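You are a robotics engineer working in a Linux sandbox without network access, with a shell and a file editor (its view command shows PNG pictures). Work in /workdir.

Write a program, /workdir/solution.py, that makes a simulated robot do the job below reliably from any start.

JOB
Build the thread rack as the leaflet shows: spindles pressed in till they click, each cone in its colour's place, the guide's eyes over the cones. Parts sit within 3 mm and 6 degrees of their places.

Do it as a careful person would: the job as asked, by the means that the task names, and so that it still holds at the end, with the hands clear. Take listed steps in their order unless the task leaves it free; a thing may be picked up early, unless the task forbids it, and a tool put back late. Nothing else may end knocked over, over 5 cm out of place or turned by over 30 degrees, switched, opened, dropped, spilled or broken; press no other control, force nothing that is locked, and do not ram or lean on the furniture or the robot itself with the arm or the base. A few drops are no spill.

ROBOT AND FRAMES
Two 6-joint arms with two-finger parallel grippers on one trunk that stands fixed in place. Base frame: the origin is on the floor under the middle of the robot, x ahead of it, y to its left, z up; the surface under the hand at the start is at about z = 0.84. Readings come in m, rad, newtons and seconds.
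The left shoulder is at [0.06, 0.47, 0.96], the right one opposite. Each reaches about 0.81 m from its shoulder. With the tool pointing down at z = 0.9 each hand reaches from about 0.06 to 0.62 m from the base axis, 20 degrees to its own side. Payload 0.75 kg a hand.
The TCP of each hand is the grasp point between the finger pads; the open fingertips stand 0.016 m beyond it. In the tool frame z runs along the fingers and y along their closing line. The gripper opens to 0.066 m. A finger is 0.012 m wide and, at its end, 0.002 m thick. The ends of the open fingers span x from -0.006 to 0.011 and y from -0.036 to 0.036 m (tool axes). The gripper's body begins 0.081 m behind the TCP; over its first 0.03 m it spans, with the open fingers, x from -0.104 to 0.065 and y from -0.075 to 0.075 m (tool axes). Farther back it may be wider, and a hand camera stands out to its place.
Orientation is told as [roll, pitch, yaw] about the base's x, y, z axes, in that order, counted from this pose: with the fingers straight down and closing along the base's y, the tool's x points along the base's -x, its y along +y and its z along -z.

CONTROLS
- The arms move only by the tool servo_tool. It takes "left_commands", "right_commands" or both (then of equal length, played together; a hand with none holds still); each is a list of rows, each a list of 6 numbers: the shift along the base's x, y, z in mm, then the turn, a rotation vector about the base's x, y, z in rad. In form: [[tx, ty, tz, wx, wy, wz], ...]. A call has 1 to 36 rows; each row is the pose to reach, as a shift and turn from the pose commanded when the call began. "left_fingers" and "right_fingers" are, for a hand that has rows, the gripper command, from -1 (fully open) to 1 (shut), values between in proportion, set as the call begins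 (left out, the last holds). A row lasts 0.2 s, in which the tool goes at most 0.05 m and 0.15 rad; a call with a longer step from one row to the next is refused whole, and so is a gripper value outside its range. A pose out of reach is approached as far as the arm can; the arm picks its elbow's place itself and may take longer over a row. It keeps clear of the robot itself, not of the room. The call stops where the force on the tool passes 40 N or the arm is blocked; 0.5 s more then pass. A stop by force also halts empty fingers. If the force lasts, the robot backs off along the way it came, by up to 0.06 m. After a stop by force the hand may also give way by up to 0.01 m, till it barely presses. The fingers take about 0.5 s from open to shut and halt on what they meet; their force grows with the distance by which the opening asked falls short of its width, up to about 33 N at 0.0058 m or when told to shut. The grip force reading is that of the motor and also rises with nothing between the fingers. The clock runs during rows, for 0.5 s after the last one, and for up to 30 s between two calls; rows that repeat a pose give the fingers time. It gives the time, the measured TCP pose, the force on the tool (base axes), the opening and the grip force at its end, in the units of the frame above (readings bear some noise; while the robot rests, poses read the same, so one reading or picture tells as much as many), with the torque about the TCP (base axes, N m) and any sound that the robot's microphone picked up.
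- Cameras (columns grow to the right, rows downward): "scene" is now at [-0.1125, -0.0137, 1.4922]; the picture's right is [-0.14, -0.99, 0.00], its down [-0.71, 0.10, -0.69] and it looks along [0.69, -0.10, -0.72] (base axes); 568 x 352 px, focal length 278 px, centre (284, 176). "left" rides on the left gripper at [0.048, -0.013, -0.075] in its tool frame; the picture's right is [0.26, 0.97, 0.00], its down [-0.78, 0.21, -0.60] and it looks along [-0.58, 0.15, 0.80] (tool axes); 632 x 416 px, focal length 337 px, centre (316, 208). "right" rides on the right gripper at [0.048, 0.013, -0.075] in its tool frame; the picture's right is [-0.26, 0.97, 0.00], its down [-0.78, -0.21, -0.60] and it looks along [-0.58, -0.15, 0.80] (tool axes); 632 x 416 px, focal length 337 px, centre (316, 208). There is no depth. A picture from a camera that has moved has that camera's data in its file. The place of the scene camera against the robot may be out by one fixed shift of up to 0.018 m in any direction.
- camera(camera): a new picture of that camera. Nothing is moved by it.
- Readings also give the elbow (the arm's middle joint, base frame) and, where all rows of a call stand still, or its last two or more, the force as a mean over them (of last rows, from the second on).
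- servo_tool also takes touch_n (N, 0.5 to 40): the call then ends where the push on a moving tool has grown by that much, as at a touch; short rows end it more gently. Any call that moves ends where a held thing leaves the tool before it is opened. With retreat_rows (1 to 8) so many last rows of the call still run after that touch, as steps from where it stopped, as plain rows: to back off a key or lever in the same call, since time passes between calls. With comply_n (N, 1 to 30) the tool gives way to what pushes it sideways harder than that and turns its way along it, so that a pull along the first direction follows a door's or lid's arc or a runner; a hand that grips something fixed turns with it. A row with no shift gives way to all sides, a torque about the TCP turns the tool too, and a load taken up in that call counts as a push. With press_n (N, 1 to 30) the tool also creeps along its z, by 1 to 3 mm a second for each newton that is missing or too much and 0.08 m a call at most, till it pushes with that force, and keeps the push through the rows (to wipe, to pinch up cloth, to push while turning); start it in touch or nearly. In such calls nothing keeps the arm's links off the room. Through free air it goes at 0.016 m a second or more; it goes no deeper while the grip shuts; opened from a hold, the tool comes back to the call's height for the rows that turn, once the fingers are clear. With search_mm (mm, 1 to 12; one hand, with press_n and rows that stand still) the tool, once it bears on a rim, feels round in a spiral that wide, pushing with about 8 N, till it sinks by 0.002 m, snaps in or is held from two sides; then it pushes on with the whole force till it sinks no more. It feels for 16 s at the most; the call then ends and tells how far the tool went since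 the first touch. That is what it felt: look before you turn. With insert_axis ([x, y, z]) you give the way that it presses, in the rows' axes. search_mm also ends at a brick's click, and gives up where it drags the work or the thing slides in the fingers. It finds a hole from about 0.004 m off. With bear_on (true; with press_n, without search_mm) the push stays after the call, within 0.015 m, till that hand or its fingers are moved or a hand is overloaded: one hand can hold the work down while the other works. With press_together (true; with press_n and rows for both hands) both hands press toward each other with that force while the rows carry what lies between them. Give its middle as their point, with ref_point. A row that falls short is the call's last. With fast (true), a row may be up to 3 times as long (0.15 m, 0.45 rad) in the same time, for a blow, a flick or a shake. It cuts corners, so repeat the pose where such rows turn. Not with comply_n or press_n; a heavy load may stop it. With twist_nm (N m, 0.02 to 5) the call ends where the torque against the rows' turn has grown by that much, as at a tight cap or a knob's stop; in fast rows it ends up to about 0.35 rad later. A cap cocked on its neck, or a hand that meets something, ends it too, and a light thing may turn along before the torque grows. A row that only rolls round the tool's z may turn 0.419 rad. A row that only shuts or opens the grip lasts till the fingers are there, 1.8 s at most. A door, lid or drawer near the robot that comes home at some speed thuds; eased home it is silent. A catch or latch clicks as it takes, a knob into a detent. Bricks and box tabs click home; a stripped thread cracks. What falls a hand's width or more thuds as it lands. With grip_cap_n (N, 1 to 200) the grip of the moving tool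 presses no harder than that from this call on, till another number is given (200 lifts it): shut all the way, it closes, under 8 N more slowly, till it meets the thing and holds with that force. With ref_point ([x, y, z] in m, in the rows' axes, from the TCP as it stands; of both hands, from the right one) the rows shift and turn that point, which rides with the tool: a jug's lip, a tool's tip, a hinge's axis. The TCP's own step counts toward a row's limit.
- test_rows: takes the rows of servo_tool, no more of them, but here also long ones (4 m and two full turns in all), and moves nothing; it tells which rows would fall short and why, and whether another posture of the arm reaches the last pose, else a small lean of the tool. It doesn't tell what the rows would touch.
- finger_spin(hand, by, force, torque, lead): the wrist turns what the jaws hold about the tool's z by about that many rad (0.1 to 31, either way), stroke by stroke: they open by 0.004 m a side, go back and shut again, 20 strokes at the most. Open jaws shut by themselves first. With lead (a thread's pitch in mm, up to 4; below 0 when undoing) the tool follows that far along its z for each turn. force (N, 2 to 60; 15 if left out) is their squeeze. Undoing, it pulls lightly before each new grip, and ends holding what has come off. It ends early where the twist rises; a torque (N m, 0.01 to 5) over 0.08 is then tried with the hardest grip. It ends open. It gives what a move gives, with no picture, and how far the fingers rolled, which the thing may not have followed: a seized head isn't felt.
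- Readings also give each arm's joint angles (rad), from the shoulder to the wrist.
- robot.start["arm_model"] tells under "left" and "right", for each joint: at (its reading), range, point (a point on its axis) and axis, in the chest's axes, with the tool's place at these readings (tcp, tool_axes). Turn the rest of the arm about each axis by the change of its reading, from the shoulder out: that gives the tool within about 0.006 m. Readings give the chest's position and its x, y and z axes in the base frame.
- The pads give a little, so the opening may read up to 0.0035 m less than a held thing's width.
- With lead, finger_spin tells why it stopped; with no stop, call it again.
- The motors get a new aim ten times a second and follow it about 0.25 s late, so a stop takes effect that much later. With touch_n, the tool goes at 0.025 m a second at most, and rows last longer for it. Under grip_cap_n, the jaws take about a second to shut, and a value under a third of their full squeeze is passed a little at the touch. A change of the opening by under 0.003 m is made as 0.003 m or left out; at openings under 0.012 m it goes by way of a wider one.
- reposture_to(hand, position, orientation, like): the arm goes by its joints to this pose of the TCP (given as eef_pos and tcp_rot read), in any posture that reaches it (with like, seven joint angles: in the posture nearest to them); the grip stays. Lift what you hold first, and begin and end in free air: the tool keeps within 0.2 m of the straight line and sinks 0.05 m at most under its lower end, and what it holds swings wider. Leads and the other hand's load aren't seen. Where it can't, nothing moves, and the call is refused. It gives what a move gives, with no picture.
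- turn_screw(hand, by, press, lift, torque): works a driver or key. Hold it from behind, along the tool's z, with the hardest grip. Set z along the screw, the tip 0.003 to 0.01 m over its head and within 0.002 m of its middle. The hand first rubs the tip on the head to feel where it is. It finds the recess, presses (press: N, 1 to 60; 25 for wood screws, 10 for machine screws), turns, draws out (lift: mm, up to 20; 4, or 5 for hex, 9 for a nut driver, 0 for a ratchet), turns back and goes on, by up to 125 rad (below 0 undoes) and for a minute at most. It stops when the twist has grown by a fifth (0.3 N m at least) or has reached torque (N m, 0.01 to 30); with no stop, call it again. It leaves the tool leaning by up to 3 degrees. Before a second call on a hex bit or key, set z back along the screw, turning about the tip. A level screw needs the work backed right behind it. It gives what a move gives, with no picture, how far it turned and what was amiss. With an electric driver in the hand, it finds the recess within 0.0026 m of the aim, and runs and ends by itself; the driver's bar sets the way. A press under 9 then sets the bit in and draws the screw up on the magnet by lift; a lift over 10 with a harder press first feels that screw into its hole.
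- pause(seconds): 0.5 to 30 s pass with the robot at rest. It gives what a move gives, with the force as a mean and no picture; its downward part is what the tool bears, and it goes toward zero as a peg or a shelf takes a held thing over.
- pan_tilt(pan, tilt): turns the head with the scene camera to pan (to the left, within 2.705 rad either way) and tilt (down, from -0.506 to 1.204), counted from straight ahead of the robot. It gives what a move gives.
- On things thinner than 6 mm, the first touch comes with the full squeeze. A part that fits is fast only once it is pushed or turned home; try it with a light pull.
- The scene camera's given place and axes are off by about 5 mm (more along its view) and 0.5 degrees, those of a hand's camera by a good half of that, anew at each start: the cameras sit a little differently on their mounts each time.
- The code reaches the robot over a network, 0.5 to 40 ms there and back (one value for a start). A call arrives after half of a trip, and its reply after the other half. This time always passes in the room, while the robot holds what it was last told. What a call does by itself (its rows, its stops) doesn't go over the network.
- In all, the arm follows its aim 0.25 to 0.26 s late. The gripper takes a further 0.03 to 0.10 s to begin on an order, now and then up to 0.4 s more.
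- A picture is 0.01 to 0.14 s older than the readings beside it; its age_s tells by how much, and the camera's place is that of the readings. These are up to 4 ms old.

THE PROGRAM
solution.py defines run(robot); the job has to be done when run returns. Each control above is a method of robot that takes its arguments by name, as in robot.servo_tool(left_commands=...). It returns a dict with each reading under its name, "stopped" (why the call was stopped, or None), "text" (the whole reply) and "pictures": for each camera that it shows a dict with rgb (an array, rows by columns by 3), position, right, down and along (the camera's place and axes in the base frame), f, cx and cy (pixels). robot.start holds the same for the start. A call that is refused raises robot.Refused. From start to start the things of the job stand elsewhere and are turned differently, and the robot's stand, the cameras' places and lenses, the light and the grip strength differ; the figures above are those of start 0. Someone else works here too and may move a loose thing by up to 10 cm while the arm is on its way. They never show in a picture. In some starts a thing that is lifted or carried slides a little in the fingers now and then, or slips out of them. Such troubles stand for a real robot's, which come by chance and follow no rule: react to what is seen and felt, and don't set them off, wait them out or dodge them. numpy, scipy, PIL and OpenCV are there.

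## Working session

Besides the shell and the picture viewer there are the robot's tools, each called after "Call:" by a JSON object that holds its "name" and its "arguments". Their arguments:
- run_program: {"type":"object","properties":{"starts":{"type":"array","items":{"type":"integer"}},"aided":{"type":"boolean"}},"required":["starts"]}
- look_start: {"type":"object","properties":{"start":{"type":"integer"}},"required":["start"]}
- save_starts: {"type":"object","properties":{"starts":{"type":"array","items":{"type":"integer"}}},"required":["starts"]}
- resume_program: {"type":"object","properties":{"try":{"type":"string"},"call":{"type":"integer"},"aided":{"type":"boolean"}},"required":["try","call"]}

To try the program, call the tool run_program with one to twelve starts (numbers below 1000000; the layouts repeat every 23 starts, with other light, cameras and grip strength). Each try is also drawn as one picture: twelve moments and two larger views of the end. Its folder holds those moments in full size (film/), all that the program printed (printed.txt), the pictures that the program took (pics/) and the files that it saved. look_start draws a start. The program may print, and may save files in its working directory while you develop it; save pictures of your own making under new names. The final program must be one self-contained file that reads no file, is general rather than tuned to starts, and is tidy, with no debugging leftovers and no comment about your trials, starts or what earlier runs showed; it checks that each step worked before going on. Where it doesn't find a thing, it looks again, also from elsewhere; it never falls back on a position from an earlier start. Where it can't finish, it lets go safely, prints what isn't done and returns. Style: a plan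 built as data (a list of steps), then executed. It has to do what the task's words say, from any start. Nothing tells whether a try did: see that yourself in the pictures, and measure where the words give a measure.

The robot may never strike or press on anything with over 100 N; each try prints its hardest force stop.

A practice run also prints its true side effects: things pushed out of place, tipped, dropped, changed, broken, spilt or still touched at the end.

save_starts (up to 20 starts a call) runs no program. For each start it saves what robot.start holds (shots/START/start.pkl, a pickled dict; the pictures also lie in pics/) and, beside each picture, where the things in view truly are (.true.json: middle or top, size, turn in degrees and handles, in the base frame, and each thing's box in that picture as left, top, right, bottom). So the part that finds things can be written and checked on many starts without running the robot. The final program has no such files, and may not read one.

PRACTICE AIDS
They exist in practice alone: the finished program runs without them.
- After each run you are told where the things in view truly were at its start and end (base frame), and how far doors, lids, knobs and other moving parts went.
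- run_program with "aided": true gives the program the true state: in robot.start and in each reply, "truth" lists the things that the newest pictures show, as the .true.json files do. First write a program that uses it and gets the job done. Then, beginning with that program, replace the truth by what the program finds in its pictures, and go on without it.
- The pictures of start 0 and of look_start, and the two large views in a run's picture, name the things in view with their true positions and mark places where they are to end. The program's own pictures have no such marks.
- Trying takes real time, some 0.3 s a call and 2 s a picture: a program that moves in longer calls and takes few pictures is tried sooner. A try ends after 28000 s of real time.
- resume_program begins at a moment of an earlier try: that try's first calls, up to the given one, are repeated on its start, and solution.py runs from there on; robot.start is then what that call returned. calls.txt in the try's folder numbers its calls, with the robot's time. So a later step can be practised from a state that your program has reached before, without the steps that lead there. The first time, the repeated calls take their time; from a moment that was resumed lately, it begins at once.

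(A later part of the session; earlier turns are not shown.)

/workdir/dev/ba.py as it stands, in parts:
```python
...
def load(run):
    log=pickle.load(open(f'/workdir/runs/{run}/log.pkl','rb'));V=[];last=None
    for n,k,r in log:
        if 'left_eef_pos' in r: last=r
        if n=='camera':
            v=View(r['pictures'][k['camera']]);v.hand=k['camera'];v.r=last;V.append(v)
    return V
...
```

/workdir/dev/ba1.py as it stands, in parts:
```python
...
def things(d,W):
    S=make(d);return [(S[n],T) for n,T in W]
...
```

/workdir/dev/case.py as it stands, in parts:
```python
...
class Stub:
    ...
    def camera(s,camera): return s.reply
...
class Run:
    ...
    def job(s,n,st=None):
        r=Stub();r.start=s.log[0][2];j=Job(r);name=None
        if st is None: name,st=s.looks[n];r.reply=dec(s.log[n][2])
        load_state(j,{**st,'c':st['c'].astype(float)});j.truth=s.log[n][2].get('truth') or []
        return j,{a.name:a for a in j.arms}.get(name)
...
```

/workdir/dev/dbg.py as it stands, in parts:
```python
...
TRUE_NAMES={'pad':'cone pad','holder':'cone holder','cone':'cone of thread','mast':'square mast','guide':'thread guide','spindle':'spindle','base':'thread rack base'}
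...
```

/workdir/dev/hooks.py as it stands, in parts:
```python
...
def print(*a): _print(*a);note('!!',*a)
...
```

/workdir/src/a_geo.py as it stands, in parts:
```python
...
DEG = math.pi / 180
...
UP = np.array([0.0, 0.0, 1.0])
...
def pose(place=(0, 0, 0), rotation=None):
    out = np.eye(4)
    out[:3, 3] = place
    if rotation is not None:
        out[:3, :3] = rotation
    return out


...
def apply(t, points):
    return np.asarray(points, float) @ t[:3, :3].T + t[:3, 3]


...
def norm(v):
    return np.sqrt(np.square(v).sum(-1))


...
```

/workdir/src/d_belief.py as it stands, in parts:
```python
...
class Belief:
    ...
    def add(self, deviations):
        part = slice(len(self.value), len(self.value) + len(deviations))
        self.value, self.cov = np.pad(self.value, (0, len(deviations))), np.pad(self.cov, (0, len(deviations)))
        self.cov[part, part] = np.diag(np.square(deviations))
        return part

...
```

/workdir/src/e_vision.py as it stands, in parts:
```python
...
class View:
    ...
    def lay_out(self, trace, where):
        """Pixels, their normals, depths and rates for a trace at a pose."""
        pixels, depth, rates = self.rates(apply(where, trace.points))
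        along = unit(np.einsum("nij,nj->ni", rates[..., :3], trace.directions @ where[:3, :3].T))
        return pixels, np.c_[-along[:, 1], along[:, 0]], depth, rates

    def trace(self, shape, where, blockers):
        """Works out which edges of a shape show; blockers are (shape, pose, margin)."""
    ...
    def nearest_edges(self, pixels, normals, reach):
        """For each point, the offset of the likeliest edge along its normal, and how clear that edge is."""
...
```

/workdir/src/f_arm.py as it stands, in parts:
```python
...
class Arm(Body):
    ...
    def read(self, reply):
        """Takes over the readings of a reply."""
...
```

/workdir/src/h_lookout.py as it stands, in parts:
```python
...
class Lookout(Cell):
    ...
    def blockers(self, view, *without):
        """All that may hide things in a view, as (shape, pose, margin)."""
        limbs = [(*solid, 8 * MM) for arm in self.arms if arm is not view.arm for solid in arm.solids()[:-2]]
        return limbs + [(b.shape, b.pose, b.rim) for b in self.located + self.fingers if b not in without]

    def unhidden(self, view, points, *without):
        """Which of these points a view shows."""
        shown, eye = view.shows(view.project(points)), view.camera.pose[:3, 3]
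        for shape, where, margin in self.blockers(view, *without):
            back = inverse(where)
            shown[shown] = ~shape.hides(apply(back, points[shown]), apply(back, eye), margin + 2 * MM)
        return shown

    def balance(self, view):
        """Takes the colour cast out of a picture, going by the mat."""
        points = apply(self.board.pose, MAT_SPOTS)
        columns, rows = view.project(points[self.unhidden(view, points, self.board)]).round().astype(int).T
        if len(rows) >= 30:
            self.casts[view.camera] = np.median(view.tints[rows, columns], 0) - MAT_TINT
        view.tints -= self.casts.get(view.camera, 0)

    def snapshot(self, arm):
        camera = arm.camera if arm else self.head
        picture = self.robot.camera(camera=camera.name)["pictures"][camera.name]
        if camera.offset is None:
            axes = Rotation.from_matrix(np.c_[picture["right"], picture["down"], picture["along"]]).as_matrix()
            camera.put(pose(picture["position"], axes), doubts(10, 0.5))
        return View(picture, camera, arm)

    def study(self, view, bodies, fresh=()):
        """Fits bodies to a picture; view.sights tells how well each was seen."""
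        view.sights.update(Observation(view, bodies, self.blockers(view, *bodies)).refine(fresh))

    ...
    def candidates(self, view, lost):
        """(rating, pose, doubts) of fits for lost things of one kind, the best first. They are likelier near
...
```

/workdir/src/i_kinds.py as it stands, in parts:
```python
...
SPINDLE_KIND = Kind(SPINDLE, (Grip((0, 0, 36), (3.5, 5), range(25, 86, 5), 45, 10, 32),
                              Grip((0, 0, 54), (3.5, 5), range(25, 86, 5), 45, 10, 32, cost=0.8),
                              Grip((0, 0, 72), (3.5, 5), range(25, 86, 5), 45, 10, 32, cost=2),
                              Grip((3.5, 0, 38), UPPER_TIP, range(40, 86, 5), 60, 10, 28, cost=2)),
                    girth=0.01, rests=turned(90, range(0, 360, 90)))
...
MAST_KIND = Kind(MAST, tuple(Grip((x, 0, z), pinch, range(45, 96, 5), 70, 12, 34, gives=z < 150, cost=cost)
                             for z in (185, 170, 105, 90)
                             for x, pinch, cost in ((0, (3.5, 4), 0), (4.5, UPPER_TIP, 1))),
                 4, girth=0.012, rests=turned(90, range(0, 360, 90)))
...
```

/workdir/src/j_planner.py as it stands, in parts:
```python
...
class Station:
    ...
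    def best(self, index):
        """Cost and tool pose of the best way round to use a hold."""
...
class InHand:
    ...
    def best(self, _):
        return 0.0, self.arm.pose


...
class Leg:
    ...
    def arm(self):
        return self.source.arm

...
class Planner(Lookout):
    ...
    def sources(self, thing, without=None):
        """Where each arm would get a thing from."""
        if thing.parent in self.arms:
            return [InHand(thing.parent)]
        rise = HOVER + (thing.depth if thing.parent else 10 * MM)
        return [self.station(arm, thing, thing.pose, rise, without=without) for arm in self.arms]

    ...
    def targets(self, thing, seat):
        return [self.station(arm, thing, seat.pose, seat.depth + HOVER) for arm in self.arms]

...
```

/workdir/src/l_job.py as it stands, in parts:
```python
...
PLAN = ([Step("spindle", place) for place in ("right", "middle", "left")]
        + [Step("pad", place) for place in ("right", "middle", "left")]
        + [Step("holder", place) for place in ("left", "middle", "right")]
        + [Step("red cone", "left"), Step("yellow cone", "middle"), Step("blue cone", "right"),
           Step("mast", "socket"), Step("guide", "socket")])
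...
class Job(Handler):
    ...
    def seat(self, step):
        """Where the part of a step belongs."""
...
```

```bash
cd /workdir && awk '/== call .* blue cone/{f=1} f' runs/031_start47/detail.txt | grep -v '^      step' | sed -E 's/ (red|yel|blu|pad|boa|bas|gui|fin|hol|spi)[0-9]+\/[0-9]+(\[[^]]*\])?//g' | cut -c1-170 | head -90; cat > dev/final.py <<'E'
import pickle,numpy as np,sys,glob
for f in sorted(glob.glob('/workdir/runs/%s*/log.pkl'%sys.argv[1])):
    L=pickle.load(open(f,'rb'));seen={}
    for k,(n,_,r) in enumerate(L):
        for x in r.get('truth') or []:
            if x['tilt']>120: seen.setdefault(x['name'],[]).append(k)
    print(f.split('/')[-2],{a:(b[0],b[-1]) for a,b in seen.items()},len(L))
E
python3 dev/final.py 031;python3 dev/final.py 033
```

```text
== call 674 t=1310 blue cone right [-0.4 -0.1 -0.1]
#675 look head 2.0s mas91/108[0 2 0] 
  > plan_legs #675 0.2s mast L90/170(5.1)
#680 look left 2.3s mas82/181[0 2 0] 
#682 look left 2.2s mas80/189[0 2 0] 
  > grasp #687 34.2s True mast w 10.9 F 33
#692 look left 2.2s mas64/152[0 2 30] 
  > refit_held #692 0.3s 0.64
  > plan_legs #692 0.0s mast L91/170(3.4)
  > watch #697 20.3s right
#698 look left 1.5s mas55/154[1 2 31] 
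  > refit_held #698 0.4s 0.67
#699 look right 11.7s mas86/81[1 2 39] 
#705 look right 3.0s mas86/97[1 2 39] 
#716 look left 1.5s mas60/134[3 1 39] 
  > refit_held #716 0.4s 0.72
#719 look right 2.6s mas87/92[1 2 40] 
#730 look left 1.3s mas68/116[1 0 40] 
#733 look right 2.6s mas87/94[0 1 39] 
#744 look left 1.1s mas64/106[1 1 37] 
  > refit_held #744 0.2s 0.64
#746 look right 2.6s mas87/95[0 1 37] 
#757 look left 1.1s mas64/105[1 1 35] 
  > refit_held #757 0.2s 0.64
#760 look right 2.8s mas85/96[0 2 35] 
#771 look left 1.1s mas60/101[1 1 34] 
  > refit_held #771 0.3s 0.67
#774 look right 2.6s mas89/98[1 0 33] 
#787 look left 1.1s mas66/119[0 0 32] 
#790 look right 2.4s mas86/96[0 1 32] 
#802 look left 1.0s mas64/116[1 1 30] 
  > refit_held #802 0.2s 0.64
#805 look right 2.5s mas92/100[1 1 30] 
#817 look left 1.1s mas65/112[0 1 29] 
#820 look right 2.5s mas91/102[0 1 30] 
#831 look left 1.1s mas65/110[1 2 28] 
!! mast, socket: the mast or its place has moved
  > recover #834 13.4s 
#835 look head 1.3s mas60/30[0 3 28] 
  > plan_legs #835 1.1s mast L101/170(1.3)+R70/170(1.9)
#840 look left 1.1s mas11/108[1 -27  2] 
  > refit_held #840 0.2s 0.12
#848 look left 4.2s mas54/163[-2 -17 -4] 
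  > set_down #848 55.0s 
  > plan_legs #848 1.4s mast L90/170(7.0)
#852 look left 0.8s mas93/133[-1 -14 -7] 
  > grasp #853 11.1s False mast w 33.9 F 0
  > plan_legs #853 1.5s mast R70/90(4.6)*+L90/170(5.3)
#856 look right 7.4s mas75/100[-2 -5 -7] 
#858 look right 6.2s mas97/97[-2 -11 -8] LOST: guide
  > grasp #859 36.0s False mast w 33.5 F 0
  > plan_legs #859 5.2s mast L70/185(4.6)*+R65/185(2.3)
#862 look left 5.9s mas94/54[-1 1 -7] LOST: guide
  > grasp #863 22.3s False mast w 33.9 F 0
  > plan_legs #863 0.1s mast L95/185(5.9)
#868 look left 1.1s mas90/150[0 1 -3] 
#870 look left 0.7s mas78/152[0 1 -2] 
  > grasp #874 29.1s True mast w 10.9 F 33
#878 look left 1.2s mas68/138[0 2 -1] 
  > plan_legs #878 0.0s mast L95/185(3.4)
  > watch #883 9.7s right
#884 look left 1.6s mas64/137[0 0 0] 
  > refit_held #884 0.3s 0.79
#885 look right 3.7s mas86/85[0 3 0] 
#889 look right 2.0s mas90/98[-1 3 0] 
#900 look left 1.0s mas78/138[0 2 0] 
#903 look right 2.1s mas88/99[0 3 0] 
#915 look left 1.4s mas77/135[0 2 0] 
#916 look right 3.2s mas95/92[0 1 0] 
  > enter #916 96.0s rel [-0.2  0.3 17.5] tilt [-0.3 -0.4  0. ] sd [0.4 1.2 0.7]
  > push #919 7.5s 6 [-0.6 -0.1  0.3] F [-1.9  1.3  2.6] 
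  > push #920 7.0s 10 [-1.2 -0.7  0.3] F [-9.9  5.   6.5] 
  > push #921 6.8s 4 [-1.2 -0.7  0.4] F [-3.9  1.2  1.5] 
#924 look right 1.7s mas95/90[1 1 0] 
#925 look left 3.4s mas85/192[1 2 0] 
== call 925 t=1659 mast socket [-0.3  0.   0.6]
#926 look head 3.0s mas80/74[1 2 0] 
  > plan_legs #926 0.1s guide R65/16(3.9)*
#929 look right 2.1s mas93/65[1 2 0] 
#931 look right 2.5s mas83/59[1 1 0] 
  > grasp #938 26.2s True guide w 21.1 F 33
#942 look right 1.7s mas91/54[1 1 0] 
  > plan_legs #942 0.0s guide R65/16(1.3)*
  > watch #947 9.2s left
#948 look right 1.1s 
  > refit_held #948 0.4s 0.63
#949 look left 2.5s mas72/160[1 2 0] 
#953 look left 2.6s mas71/152[1 2 0] 
  > refit_held #953 0.4s 0.64
#965 look right 1.0s 
031_start37 {} 832
031_start38 {} 765
031_start41 {} 730
031_start43 {} 854
031_start46 {} 751
031_start47 {'square mast': (837, 977)} 978
031_start49 {} 773
031_start50 {} 890
031_start56 {} 560
031_start57 {} 788
031_start59 {} 740
031_start65 {} 799
033_start48 {} 909
033_start51 {} 846
033_start53 {} 963
033_start54 {} 872
033_start55 {} 873
033_start56 {} 827
033_start58 {} 1039
033_start62 {} 934
033_start63 {} 800
033_start67 {} 821
033_start68 {} 159
033_start75 {} 694
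```

```bash
cd /workdir/dev && export OMP_NUM_THREADS=1 OPENBLAS_NUM_THREADS=1 && cat lib.py && sed -n 268,296p ../runs/033_start75/detail.txt | grep -v '^      step' | cut -c1-200; grep -n 'clear_the_way\|grasp.*mast\|plan_legs.*mast' ../runs/031_start43/detail.txt ../runs/0[23]*_start29/detail.txt ../runs/0[23]*_start52/detail.txt | head -20; cat > p5.py <<'E'
exec(open('/workdir/dev/case.py').read())
r=Run('033_start75');j,_=r.job(676);t=j.mast;seat=j.seat(PLAN[-2])
print(t.pose.round(3))
for s,tg in zip(j.sources(t),j.targets(t,seat)):
    print(s.arm.name)
    for i,h in enumerate(s.holds):
        if s.bounds[i]<np.inf:
            c=s.best(i)[0]
            if h.pose[2,0]>-.01: print('  ',h.grip.spot,round(math.acos(-h.pose[2,2])/DEG),'bound %.1f best %.1f'%(s.bounds[i],c),'target %.1f'%(tg.best(i)[0] if tg.bounds[i]<np.inf else np.inf))
E
python3 p5.py | awk 'NR<6 || /left|right/ || /4.5/' | head -90
```

```text
import glob,pickle,sys,json,time,os
for _f in sorted(glob.glob('/workdir/src/*.py')): exec(compile(open(_f).read(),_f,'exec'))
np.set_printoptions(precision=2,suppress=True,linewidth=180)
def sheet(ims,out,cols=3,sc=.5):
    ims=[cv2.resize(i,None,fx=sc,fy=sc,interpolation=cv2.INTER_AREA) for i in ims]
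    h=max(i.shape[0] for i in ims); w=max(i.shape[1] for i in ims);rows=(len(ims)+cols-1)//cols
    M=np.zeros((rows*h,cols*w,3),np.uint8)
    for k,i in enumerate(ims): M[k//cols*h:k//cols*h+i.shape[0],k%cols*w:k%cols*w+i.shape[1]]=i
    cv2.imwrite(out,M)
exec(open('/workdir/dev/dbg.py').read())
#283 look head 20.6s boa95/96 bas88/73[0 -1 0] red87/32[-1 -2 0] yel87/118[-1 -1 1] blu84/113[-1 -2 1] pad96/40[0 -1 0] pad96/34[0 -2 0] hol96/45[-1 -2 0] hol96/52[-1 -1 1] hol90/42[-1 -2 0] spi88/31[
  > plan_legs #283 4.0s pad L0/5(inf)
  > plan_legs #283 0.4s pad L35/5(2.1)
#288 look left 1.6s boa76/72 bas92/135[-1 -1 0] hol73/19[-1 -1 1] gui84/185[-1 -1 0] mas91/96[0 0 0] fin95/77 fin74/77 
#290 look left 2.7s boa83/71 bas95/111[-1 -1 0] hol82/34[-2 -1 1] spi96/15[-1 -1 0] gui86/218[-1 -1 0] mas76/102[0 0 0] fin96/77 fin72/77 
  > grasp #298 48.8s True mast w 11.2 F 23
#303 look left 2.3s boa95/75 bas88/233[-1 -1 0] pad87/48[0 -1 0] pad88/45[-1 0 0] hol82/61[-2 -1 1] spi86/27[-1 0 0] spi85/92[-1 -1 0] gui87/181[-1 -1 0] mas94/68[0 0 0] fin91/64 fin31/69 
#306 look left 1.6s boa82/22 mas94/68[-2 -1 0] fin92/64 fin33/69 
#314 look left 18.1s boa94/34 mas36/100[-3 0 -2] fin90/77 fin79/77 LOST: mast
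  > set_down #314 56.4s 
  > clear_the_way #314 126.5s 
  > plan_legs #314 0.7s pad L35/5(2.0)
#318 look left 14.9s pad75/135[0 -1 0] fin94/77 fin88/72 LOST: mast
#320 look left 9.7s pad54/108[-1 -1 0] fin96/77 fin94/72 LOST: mast
../runs/031_start43/detail.txt:258:  > grasp #300 46.7s True mast w 11.0 F 29
../runs/031_start43/detail.txt:271:  > clear_the_way #317 103.1s 
../runs/031_start43/detail.txt:588:  > plan_legs #667 14.2s mast L65/185(3.9)+R70/185(5.9)*
../runs/031_start43/detail.txt:595:  > grasp #678 33.9s True mast w 11.0 F 29
../runs/031_start43/detail.txt:599:  > plan_legs #682 12.6s mast L64/185(1.8)+R70/185(6.0)*
../runs/031_start43/detail.txt:608:  > plan_legs #694 0.0s mast R70/185(6.4)*
../runs/031_start43/detail.txt:616:  > grasp #706 57.9s True mast w 11.0 F 28
../runs/031_start43/detail.txt:621:  > plan_legs #710 1.0s mast R69/185(0.4)*+R80/185(2.6)
../runs/031_start43/detail.txt:630:  > plan_legs #720 0.3s mast R80/185(2.3)
../runs/031_start43/detail.txt:636:  > grasp #730 23.2s True mast w 11.0 F 28
../runs/031_start43/detail.txt:640:  > plan_legs #734 0.0s mast R80/185(0.8)
../runs/028_start29/detail.txt:43:  > grasp #69 42.6s True mast w 10.9 F 33
../runs/029_start29/detail.txt:42:  > grasp #74 28.9s True mast w 10.9 F 33
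../runs/030_start52/detail.txt:269:  > grasp #296 32.1s True mast w 11.0 F 33
../runs/030_start52/detail.txt:282:  > clear_the_way #312 90.7s 
../runs/030_start52/detail.txt:585:  > plan_legs #651 0.3s mast R70/185(2.0)
../runs/030_start52/detail.txt:593:  > grasp #662 22.4s True mast w 11.2 F 33
../runs/030_start52/detail.txt:597:  > plan_legs #666 0.0s mast R70/185(0.6)
[[-0.05 -1.   -0.01  0.47]
 [ 0.01 -0.01  1.   -0.17]
 [-1.    0.05  0.01  0.86]
 [ 0.    0.    0.    1.  ]]
left
   (4.5, 0, 185) 45 bound 0.7 best inf target inf
   (4.5, 0, 185) 50 bound 0.6 best inf target inf
   (4.5, 0, 185) 55 bound 0.6 best inf target inf
   (4.5, 0, 185) 60 bound 0.5 best inf target inf
   (4.5, 0, 185) 65 bound 0.5 best inf target inf
   (4.5, 0, 185) 70 bound 0.7 best inf target inf
   (4.5, 0, 185) 75 bound 1.7 best inf target inf
   (4.5, 0, 185) 80 bound 5.0 best inf target inf
   (4.5, 0, 185) 85 bound 5.1 best inf target inf
   (4.5, 0, 185) 90 bound 5.4 best inf target inf
   (4.5, 0, 185) 95 bound 5.6 best inf target inf
   (4.5, 0, 170) 45 bound 0.7 best inf target inf
   (4.5, 0, 170) 50 bound 0.6 best inf target inf
   (4.5, 0, 170) 55 bound 0.6 best inf target inf
   (4.5, 0, 170) 60 bound 0.5 best inf target inf
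   (4.5, 0, 170) 65 bound 0.7 best inf target inf
   (4.5, 0, 170) 70 bound 1.3 best inf target inf
   (4.5, 0, 170) 75 bound 5.0 best inf target inf
   (4.5, 0, 170) 80 bound 5.2 best inf target inf
   (4.5, 0, 170) 85 bound 5.3 best inf target inf
   (4.5, 0, 170) 90 bound 5.6 best inf target inf
   (4.5, 0, 170) 95 bound 5.9 best inf target inf
   (4.5, 0, 105) 45 bound 1.1 best inf target inf
   (4.5, 0, 105) 50 bound 1.3 best inf target inf
   (4.5, 0, 105) 55 bound 1.8 best inf target inf
   (4.5, 0, 105) 60 bound 5.4 best inf target inf
   (4.5, 0, 105) 65 bound 5.5 best inf target inf
   (4.5, 0, 105) 70 bound 5.7 best inf target inf
   (4.5, 0, 105) 75 bound 5.9 best inf target inf
   (4.5, 0, 105) 80 bound 6.2 best inf target inf
   (4.5, 0, 90) 45 bound 1.4 best inf target inf
   (4.5, 0, 90) 50 bound 1.7 best inf target inf
   (4.5, 0, 90) 55 bound 5.5 best inf target inf
   (4.5, 0, 90) 60 bound 5.6 best inf target inf
   (4.5, 0, 90) 65 bound 5.7 best inf target inf
   (4.5, 0, 90) 70 bound 5.9 best inf target inf
   (4.5, 0, 90) 75 bound 6.2 best inf target inf
right
   (4.5, 0, 185) 85 bound 6.1 best inf target 0.7
   (4.5, 0, 185) 90 bound 5.8 best inf target 0.7
   (4.5, 0, 185) 95 bound 5.6 best inf target 1.5
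   (4.5, 0, 170) 80 bound 6.2 best inf target 0.7
   (4.5, 0, 170) 85 bound 5.8 best inf target 0.7
   (4.5, 0, 170) 90 bound 5.6 best inf target 1.3
   (4.5, 0, 170) 95 bound 5.4 best inf target inf
   (4.5, 0, 105) 65 bound 6.1 best inf target inf
   (4.5, 0, 105) 70 bound 5.7 best inf target inf
   (4.5, 0, 105) 75 bound 5.4 best inf target inf
   (4.5, 0, 105) 80 bound 5.2 best inf target inf
   (4.5, 0, 105) 85 bound 5.0 best inf target inf
   (4.5, 0, 105) 90 bound 4.8 best inf target inf
   (4.5, 0, 105) 95 bound 0.9 best inf target inf
   (4.5, 0, 90) 65 bound 5.8 best inf target inf
   (4.5, 0, 90) 70 bound 5.5 best inf target inf
   (4.5, 0, 90) 75 bound 5.2 best inf target inf
   (4.5, 0, 90) 80 bound 5.0 best inf target inf
   (4.5, 0, 90) 85 bound 4.8 best inf target inf
   (4.5, 0, 90) 90 bound 1.5 best inf target inf
   (4.5, 0, 90) 95 bound 0.6 best inf target inf
```

View /workdir/runs/033_start75/o0676.jpg

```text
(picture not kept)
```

```bash
cd /workdir && awk '/^#306/{f=1} f' runs/033_start75/detail.txt | grep 'look' | sed -E 's/ (red|yel|blu|pad|boa|bas|gui|fin|hol|spi)[0-9]+\/[0-9]+(\[[^]]*\])?//g' | head -24; cat dev/v11.py; cat dev/v8.py; python3 - <<'E'
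import cv2,numpy as np
ims=[cv2.imread('/workdir/runs/033_start75/o%04d.jpg'%n) for n in (306,314)]
ims=[cv2.resize(i,(948,624)) for i in ims]
cv2.imwrite('/workdir/v/m.png',np.hstack(ims))
E
```

```text
#306 look left 1.6s mas94/68[-2 -1 0] 
#314 look left 18.1s mas36/100[-3 0 -2] LOST: mast
#318 look left 14.9s LOST: mast
#320 look left 9.7s LOST: mast
#332 look left 12.7s LOST: mast
#335 look left 44.6s LOST: mast
#336 look right 34.9s LOST: mast
#340 look right 11.6s LOST: mast
#354 look left 33.3s LOST: mast
#355 look right 99.7s LOST: mast
#367 look right 33.6s mas69/154 
#368 look left 41.6s mas70/191 
#369 look head 15.3s mas66/70 
#372 look right 5.1s 
#374 look right 4.6s 
#383 look right 2.4s 
#392 look right 25.1s 
#393 look left 18.7s mas82/66 
#395 look left 4.7s mas85/66 
#409 look right 32.3s mas86/22 LOST: guide
#410 look left 57.1s mas80/39 
#421 look left 7.7s mas79/59 
#422 look right 75.3s LOST: guide
#423 look head 25.9s mas87/30 LOST: guide
exec(open('/workdir/dev/case.py').read())
# v11.py run n kind : candidates with all loose things lost
R=Run(sys.argv[1]);n=int(sys.argv[2]) if sys.argv[2]!='s' else min(R.marks)+1
j,arm=R.job(n);v=j.snapshot(arm);j.study(v,j.placed+(j.fingers if arm else []));j.balance(v);print(n,j.casts.values())
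b=[x for x in j.truth if 'board' in x['name']];sh=(j.board.pose[:3,3]-b[0]['centre'])*[1,1,0]
lost=[t for t in j.things if t.name==sys.argv[3]];k=lost[0].kind
for t in lost: t.offset=None;t.lost_at=None
print('true',[(((x['centre']+sh)*1000).round(),x['tilt']) for x in j.truth if x['name']==TRUE_NAMES[sys.argv[3].split()[-1]]])
print('seeds',[(v.point_at(s[0],BOARD_TOP+k.anchor[Z])*1000).round()[:2] for s in j.seeds(v,k)])
for r,w,d in j.candidates(v,lost): print('%.2f'%r,(apply(w,k.shape.middle)*1000).round(),'lean %.0f'%(lean(w)/DEG),'tint %.2f cred %.2f'%(v.tinted(k,w),j.credibility(v,k,w)))
v.sights={};j.seek(v);cv2.imwrite('/tmp/m.png',overlay(j,v,3))
exec(open('/workdir/dev/case.py').read())
# finder regression on survey pictures
for name in sys.argv[1:]:
    R=Run(name);end=min(R.marks);res=[];t0=time.time();tot=0
    for n in [n for n in sorted(R.looks) if n<=end][:6]+[end+1]:
        j,arm=R.job(n);v=j.snapshot(arm);j.study(v,j.placed+(j.fingers if arm else []));j.balance(v)
        b=[x for x in j.truth if 'board' in x['name']]
        if not b: continue
        sh=(j.board.pose[:3,3]-b[0]['centre'])*[1,1,0]
        vis={t:len(v.trace(t.shape,t.pose,j.blockers(v,t)).points) for t in j.located if t.kind.stances and v.sees(t,.7) and v.shows(v.project(t.middle))}
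        old={t:t.middle for t in vis if vis[t]>.7*len(v.trace(t.shape,t.pose,[]).points) and t is not j.base}
        lost=[t for t in j.things if t.kind.stances and t is not j.base]
        for t in lost: t.offset=None;t.lost_at=None
        v.sights={};j.seek(v);c=v.camera.name[0]
        for t in lost:
            if t.known:
                tr=[x for x in j.truth if x['name']==TRUE_NAMES[t.name.split()[-1]]];x=min(tr,key=lambda x:norm(t.middle-sh-x['centre'])) if tr else None
                if x is None or norm(t.middle-sh-x['centre'])>.012: res.append('%s%d FALSE %s%.2f%s'%(c,n,t.name[:3],v.sights[t][0],(t.middle*1000).round().astype(int)))
                elif abs(lean(t.pose)/DEG-x['tilt'])>10: res.append('%s%d tilt %s %.0f/%.0f'%(c,n,t.name[:3],lean(t.pose)/DEG,x['tilt']))
                else: tot+=1
        for o,m in old.items():
            if not any(t.known and t.kind is o.kind and norm(t.middle-m)<.015 for t in lost): res.append('%s%d miss %s'%(c,n,o.name[:3]))
        if c=='s': res+=['s-'+t.name[:3] for t in lost if not t.known]
    print(name[-2:],'%.0fs ok %d |'%(time.time()-t0,tot),' | '.join(res),flush=True)
```

View /workdir/v/m.png

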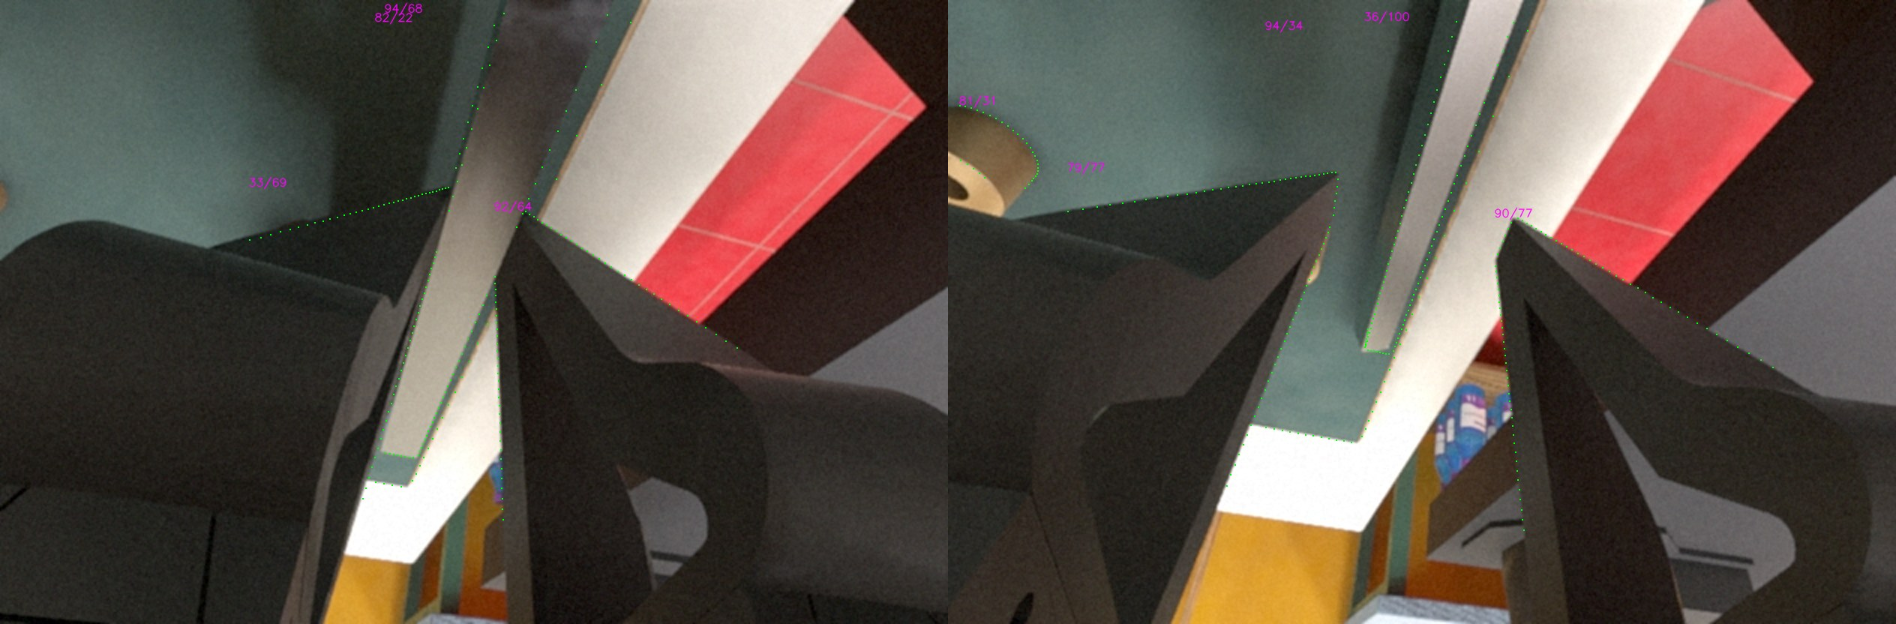

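```bash
cd /workdir/dev && export OMP_NUM_THREADS=1 OPENBLAS_NUM_THREADS=1 && cat > v13.py <<'E'
exec(open('/workdir/dev/case.py').read())
# v13.py out run:step ... : rod candidates (with an extra lost rod), true or phantom
out=[]
def novelty(j,v,shape,where):
    tr=v.trace(shape,where,j.blockers(v));p,n,_,_=v.lay_out(tr,where)
    if not len(p): return 0,0
    P,N=[],[]
    for b in j.located+(j.fingers if v.arm else []):
        t=v.trace(b.shape,b.pose,j.blockers(v,b))
        if len(t.points): a,c,_,_=v.lay_out(t,b.pose);P.append(a);N.append(c)
    P,N=np.vstack(P),np.vstack(N);ap=p[:,None]-P
    ex=((norm(ap)<16)&(np.abs((ap*N).sum(-1))<1.5)&(np.abs(n@N.T)>.95)).any(1)
    o,c=v.nearest_edges(p,n,1.5);s=np.minimum(1,1.5*c)*np.exp(-.5*(o/.8)**2)
    return 1-ex.mean(),(s*~ex).sum()/max(s.sum(),1e-6)
for a in sys.argv[2:]:
    name,rng=a.split(':');R=Run(name);lo,hi,st=map(int,rng.split(','))
    for n in [n for n in sorted(R.looks) if lo<=n<=hi][::st]:
        j,arm=R.job(n);v=j.snapshot(arm)
        b=[x for x in j.truth if 'board' in x['name']]
        lying={nm:[x for x in j.truth if x['name']==TRUE_NAMES[nm] and 60<x['tilt']<120 and x['centre'][2]<.885] for nm in('mast','spindle')}
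        for t in j.things:
            if t.name in lying and t.offset is not None and t.parent is None: t.offset=None
        j.study(v,j.placed+(j.fingers if arm else []));j.balance(v)
        for nm,kind in(('mast',MAST_KIND),('spindle',SPINDLE_KIND)):
            t=j.add(nm,kind);c=j.candidates(v,[t]);j.things.pop();got=False
            for k,(r,w,d) in enumerate(c):
                if r<.35: continue
                m=apply(w,kind.shape.middle);true=any(norm(m-x['centre'])<.015 for x in lying[nm]);got|=true
                e=dict(run=name,n=n,cam=v.camera.name,kind=nm,r=r,m=m,w=w,true=true,nov=novelty(j,v,kind.shape,w));out.append(e)
                print(name,n,v.camera.name,nm,'TRUE ' if true else 'false','%.2f'%r,(m*1000).round(),'nov %.2f %.2f'%e['nov'],flush=True)
            for x in lying[nm]:
                if not got and j.unhidden(v,np.array([x['centre']])+UP*.006).all(): print(name,n,v.camera.name,nm,'MISSED',flush=True)
pickle.dump(out,open(sys.argv[1],'wb'))
E
(timeout 570 python3 v13.py /tmp/ra.pkl 033_start75:314,690,2 > /tmp/ra.txt 2>&1 & timeout 570 python3 v13.py /tmp/rb.pkl 033_start68:1,146,1 031_start43:317,667,3 > /tmp/rb.txt 2>&1; wait); cat /tmp/ra.txt /tmp/rb.txt | cut -c5- | awk '{k=$1" "$2" "$4" "$5; if(c[k]++<1) print}'
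```

```text
start75 314 left mast MISSED
start75 314 left spindle false 0.50 [251. 514. 846.] nov 1.00 1.00
start75 335 left spindle false 0.35 [ 457. -192.  856.] nov 0.74 0.42
start75 340 right mast false 0.45 [ 471. -133.  880.] nov 0.39 0.13
start75 340 right spindle false 0.65 [579. -28. 887.] nov 0.25 0.07
start75 355 right spindle false 0.60 [578.  -8. 890.] nov 0.31 0.09
start75 368 left mast false 0.40 [457.  29. 873.] nov 0.60 0.23
start75 368 left spindle false 0.51 [468. -10. 873.] nov 0.53 0.29
start75 372 right spindle false 0.58 [ 496. -211.  875.] nov 0.48 0.22
start75 393 left spindle false 0.63 [472.  -5. 875.] nov 0.46 0.22
start75 421 left spindle false 0.45 [471.   1. 873.] nov 0.54 0.40
start75 423 scene mast false 0.41 [ 301. -350.  855.] nov 0.75 0.62
start75 423 scene mast MISSED
start75 423 scene spindle false 0.67 [ 404. -137.  856.] nov 1.00 1.00
start75 440 scene mast false 0.48 [ 298. -364.  852.] nov 0.57 0.44
start75 440 scene mast MISSED
start75 440 scene spindle false 0.90 [ 567. -193.  856.] nov 1.00 1.00
start75 446 right spindle false 0.60 [ 469. -167.  872.] nov 0.44 0.24
start75 451 left spindle false 0.63 [ 470. -109.  874.] nov 0.49 0.31
start75 464 left mast false 0.42 [473. -66. 878.] nov 0.50 0.24
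start75 464 left spindle false 0.43 [ 735. -342.  845.] nov 1.00 1.00
start75 475 right spindle false 0.45 [ 470. -187.  874.] nov 0.63 0.29
start75 480 right spindle false 0.46 [ 577. -177.  880.] nov 0.58 0.28
start75 492 right spindle false 0.36 [ 715. -271.  845.] nov 1.00 1.00
start75 497 left mast false 0.58 [ 186. -642.  856.] nov 0.96 0.96
start75 497 left spindle false 0.59 [ 271. -686.  845.] nov 0.74 0.71
start75 524 left mast false 0.51 [ 458. -157.  873.] nov 0.45 0.17
start75 524 left spindle false 0.67 [ 230. -662.  853.] nov 0.76 0.78
start75 526 scene mast false 0.59 [ 532. -205.  875.] nov 0.30 0.20
start75 526 scene mast MISSED
start75 526 scene spindle false 0.68 [492.  29. 874.] nov 0.20 0.20
start75 548 right mast false 0.39 [ 588. -205.  871.] nov 0.13 0.05
start75 553 left mast false 0.52 [ 590. -724.  851.] nov 1.00 1.00
start75 553 left spindle false 0.59 [521.  32. 872.] nov 0.50 0.27
start75 564 left mast false 0.60 [ 591. -797.  846.] nov 1.00 1.00
start75 564 left spindle false 0.57 [543.  32. 872.] nov 0.59 0.38
start75 575 right spindle false 0.53 [467. -27. 874.] nov 0.50 0.18
start75 579 right mast false 0.70 [341. 128. 864.] nov 0.41 0.34
start75 579 right mast MISSED
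start75 579 right spindle false 0.63 [311. -67. 874.] nov 0.94 0.93
start75 596 left spindle false 0.65 [ 205. -613.  852.] nov 1.00 1.00
start75 611 right mast false 0.62 [302.  27. 857.] nov 1.00 1.00
start75 611 right mast MISSED
start75 611 right spindle false 0.51 [ 470. -188.  874.] nov 0.53 0.24
start75 623 left spindle false 0.71 [ 227. -636.  845.] nov 1.00 1.00
start75 625 scene mast false 0.54 [487.  28. 874.] nov 0.25 0.05
start75 625 scene mast MISSED
start75 625 scene spindle false 0.71 [515.  32. 872.] nov 0.21 0.27
start75 643 right mast false 0.41 [ 486. -222.  857.] nov 0.51 0.13
start75 643 right spindle false 0.38 [258.  -6. 845.] nov 1.00 1.00
start75 648 left mast false 0.52 [ 700. -661.  858.] nov 1.00 1.00
start75 648 left spindle false 0.79 [ 675. -687.  845.] nov 1.00 1.00
start75 660 left mast false 0.53 [ 716. -649.  852.] nov 1.00 1.00
start75 660 left spindle false 0.77 [ 227. -686.  845.] nov 1.00 1.00
start75 676 scene mast false 0.64 [511.  27. 876.] nov 0.15 0.07
start75 676 scene mast MISSED
start75 676 scene spindle false 0.74 [528.  22. 874.] nov 0.19 0.22
start75 682 scene mast false 0.60 [509.  27. 876.] nov 0.20 0.04
start75 682 scene mast MISSED
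start75 682 scene spindle false 0.74 [529.  22. 874.] nov 0.17 0.20
start75 688 scene mast false 0.66 [512.  27. 877.] nov 0.15 0.05
start75 688 scene mast MISSED
start75 688 scene spindle false 0.68 [527.  21. 874.] nov 0.15 0.12
start68 10 left mast false 0.37 [375. 274. 865.] nov 0.90 0.84
start68 10 left spindle false 0.45 [357. 264. 856.] nov 0.71 0.64
start68 12 left mast false 0.49 [369. 269. 857.] nov 0.70 0.61
start68 12 left spindle false 0.48 [445. 279. 845.] nov 1.00 1.00
start68 14 left mast false 0.55 [598. -57. 869.] nov 0.42 0.14
start68 14 left spindle false 0.56 [585. -19. 901.] nov 0.58 0.40
start68 16 right spindle false 0.68 [ 381. -530.  866.] nov 0.59 0.52
start68 18 right spindle false 0.69 [ 368. -545.  845.] nov 0.91 0.89
start68 20 right spindle false 0.39 [ 743. -188.  845.] nov 1.00 1.00
start68 21 scene spindle false 0.77 [759. -92. 845.] nov 0.79 0.76
start68 28 right spindle false 0.46 [383. 262. 862.] nov 0.45 0.13
start68 44 right spindle false 0.67 [687. -59. 845.] nov 1.00 1.00
start68 45 left mast false 0.77 [688. 118. 851.] nov 0.00 0.00
start68 45 left spindle false 0.90 [ 530. -688.  845.] nov 0.80 0.79
start68 50 left mast false 0.63 [698. 118. 853.] nov 0.00 0.00
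start68 50 left spindle false 0.88 [ 530. -689.  845.] nov 0.81 0.81
start68 59 left mast false 0.70 [698. 118. 852.] nov 0.00 0.00
start68 59 left spindle false 0.85 [ 394. -688.  845.] nov 0.68 0.66
start68 67 left mast false 0.67 [699. 119. 852.] nov 0.00 0.00
start68 67 left spindle false 0.80 [ 532. -689.  845.] nov 0.79 0.79
start68 68 right spindle false 0.47 [ 597. -144.  855.] nov 0.26 0.11
start68 69 scene spindle false 0.80 [759. -92. 845.] nov 0.75 0.74
start68 89 right mast false 0.36 [595. -49. 870.] nov 0.46 0.06
start68 89 right spindle false 0.63 [690.  -7. 845.] nov 1.00 1.00
start68 90 left mast false 0.39 [ 614. -198.  860.] nov 0.42 0.21
start68 94 left spindle false 0.51 [ 613. -163.  857.] nov 0.64 0.34
start68 108 right mast false 0.40 [596. -59. 870.] nov 0.48 0.06
start68 108 right spindle false 0.66 [691.  -6. 845.] nov 1.00 1.00
start68 109 left spindle false 0.37 [ 607. -169.  856.] nov 0.87 0.80
start68 113 left spindle false 0.47 [ 613. -155.  857.] nov 0.65 0.28
start68 122 left mast false 0.46 [ 615. -201.  855.] nov 0.49 0.21
start68 122 left spindle false 0.45 [ 604. -196.  855.] nov 0.67 0.45
start68 131 left spindle false 0.51 [ 613. -169.  856.] nov 0.58 0.27
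start68 132 right spindle false 0.46 [692.  15. 857.] nov 1.00 1.00
start68 133 scene spindle false 0.77 [345. 260. 856.] nov 0.13 0.12
start68 139 left mast false 0.70 [596. -66. 857.] nov 0.31 0.10
start68 139 left spindle false 0.56 [593. -53. 868.] nov 0.48 0.26
start68 143 scene mast false 0.61 [ 397. -109.  857.] nov 0.98 1.00
start68 143 scene spindle false 0.79 [ 404. -138.  856.] nov 1.00 1.00
start68 146 scene mast false 0.47 [ 396. -129.  857.] nov 0.87 0.93
start68 146 scene spindle false 0.73 [405. -58. 856.] nov 1.00 1.00
start43 317 left mast false 0.69 [ 584. -628.  873.] nov 1.00 1.00
start43 317 left mast MISSED
start43 317 left spindle false 0.64 [ 577. -578.  866.] nov 1.00 1.00
start43 343 right mast MISSED
start43 343 right spindle false 0.51 [659. -67. 865.] nov 0.34 0.28
start43 367 right mast MISSED
start43 367 right spindle false 0.36 [657. -62. 867.] nov 0.30 0.27
start43 390 right mast MISSED
start43 390 right spindle false 0.60 [519.  44. 874.] nov 0.40 0.15
start43 406 right mast false 0.47 [634. -17. 884.] nov 0.50 0.16
start43 406 right spindle false 0.53 [519.  39. 874.] nov 0.48 0.19
start43 419 right mast false 0.60 [654. 105. 865.] nov 0.36 0.09
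start43 419 right mast TRUE  0.56 [484.  -3. 860.] nov 1.00 1.00
start43 419 right spindle false 0.63 [643. 119. 871.] nov 0.33 0.12
start43 436 left mast false 0.36 [521. -44. 874.] nov 0.35 0.14
start43 436 left mast MISSED
start43 436 left spindle false 0.67 [ 348. -526.  845.] nov 0.32 0.28
start43 452 left mast false 0.51 [ 599. -682.  879.] nov 1.00 1.00
start43 452 left mast MISSED
start43 452 left spindle false 0.71 [ 636. -104.  876.] nov 0.07 0.05
start43 465 scene mast false 0.45 [ 303. -215.  846.] nov 1.00 1.00
start43 465 scene mast MISSED
start43 465 scene spindle false 0.56 [551.  77. 874.] nov 0.11 0.04
start43 489 left mast false 0.57 [ 760. -606.  846.] nov 0.99 0.98
start43 489 left spindle false 0.75 [ 547. -624.  845.] nov 1.00 1.00
start43 512 left mast false 0.57 [ 492. -609.  846.] nov 1.00 1.00
start43 512 left spindle false 0.68 [ 549. -624.  845.] nov 1.00 1.00
start43 516 right mast false 0.87 [ 353. -146.  869.] nov 1.00 1.00
start43 516 right spindle false 0.74 [ 381. -160.  883.] nov 1.00 1.00
start43 524 right mast false 0.75 [ 353. -176.  853.] nov 0.77 0.75
start43 539 left mast TRUE  0.59 [484.  -2. 857.] nov 1.00 1.00
start43 539 left mast false 0.47 [ 620. -760.  846.] nov 1.00 1.00
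start43 539 left spindle false 0.62 [ 609. -677.  845.] nov 0.85 0.81
start43 555 left mast MISSED
start43 555 left spindle false 0.63 [517. -29. 887.] nov 0.31 0.24
start43 568 scene spindle false 0.91 [809. 120. 845.] nov 0.93 0.93
start43 593 left mast false 0.45 [ 582. -742.  846.] nov 1.00 1.00
start43 593 left mast MISSED
start43 593 left spindle false 0.61 [ 325. -726.  845.] nov 1.00 1.00
start43 615 left mast false 0.50 [ 332. -711.  855.] nov 1.00 1.00
start43 615 left mast MISSED
start43 615 left spindle false 0.58 [517.  43. 874.] nov 0.50 0.29
start43 621 right mast false 0.62 [478. 141. 864.] nov 0.19 0.07
start43 621 right mast MISSED
start43 621 right spindle false 0.69 [498. -45. 873.] nov 0.42 0.40
start43 637 right spindle false 0.48 [ 548. -158.  875.] nov 0.56 0.29
start43 653 right spindle false 0.44 [ 546. -158.  874.] nov 0.61 0.31
start43 666 right mast false 0.52 [484. -59. 857.] nov 0.95 1.00
start43 666 right mast MISSED
start43 666 right spindle false 0.45 [ 548. -159.  876.] nov 0.59 0.31
```

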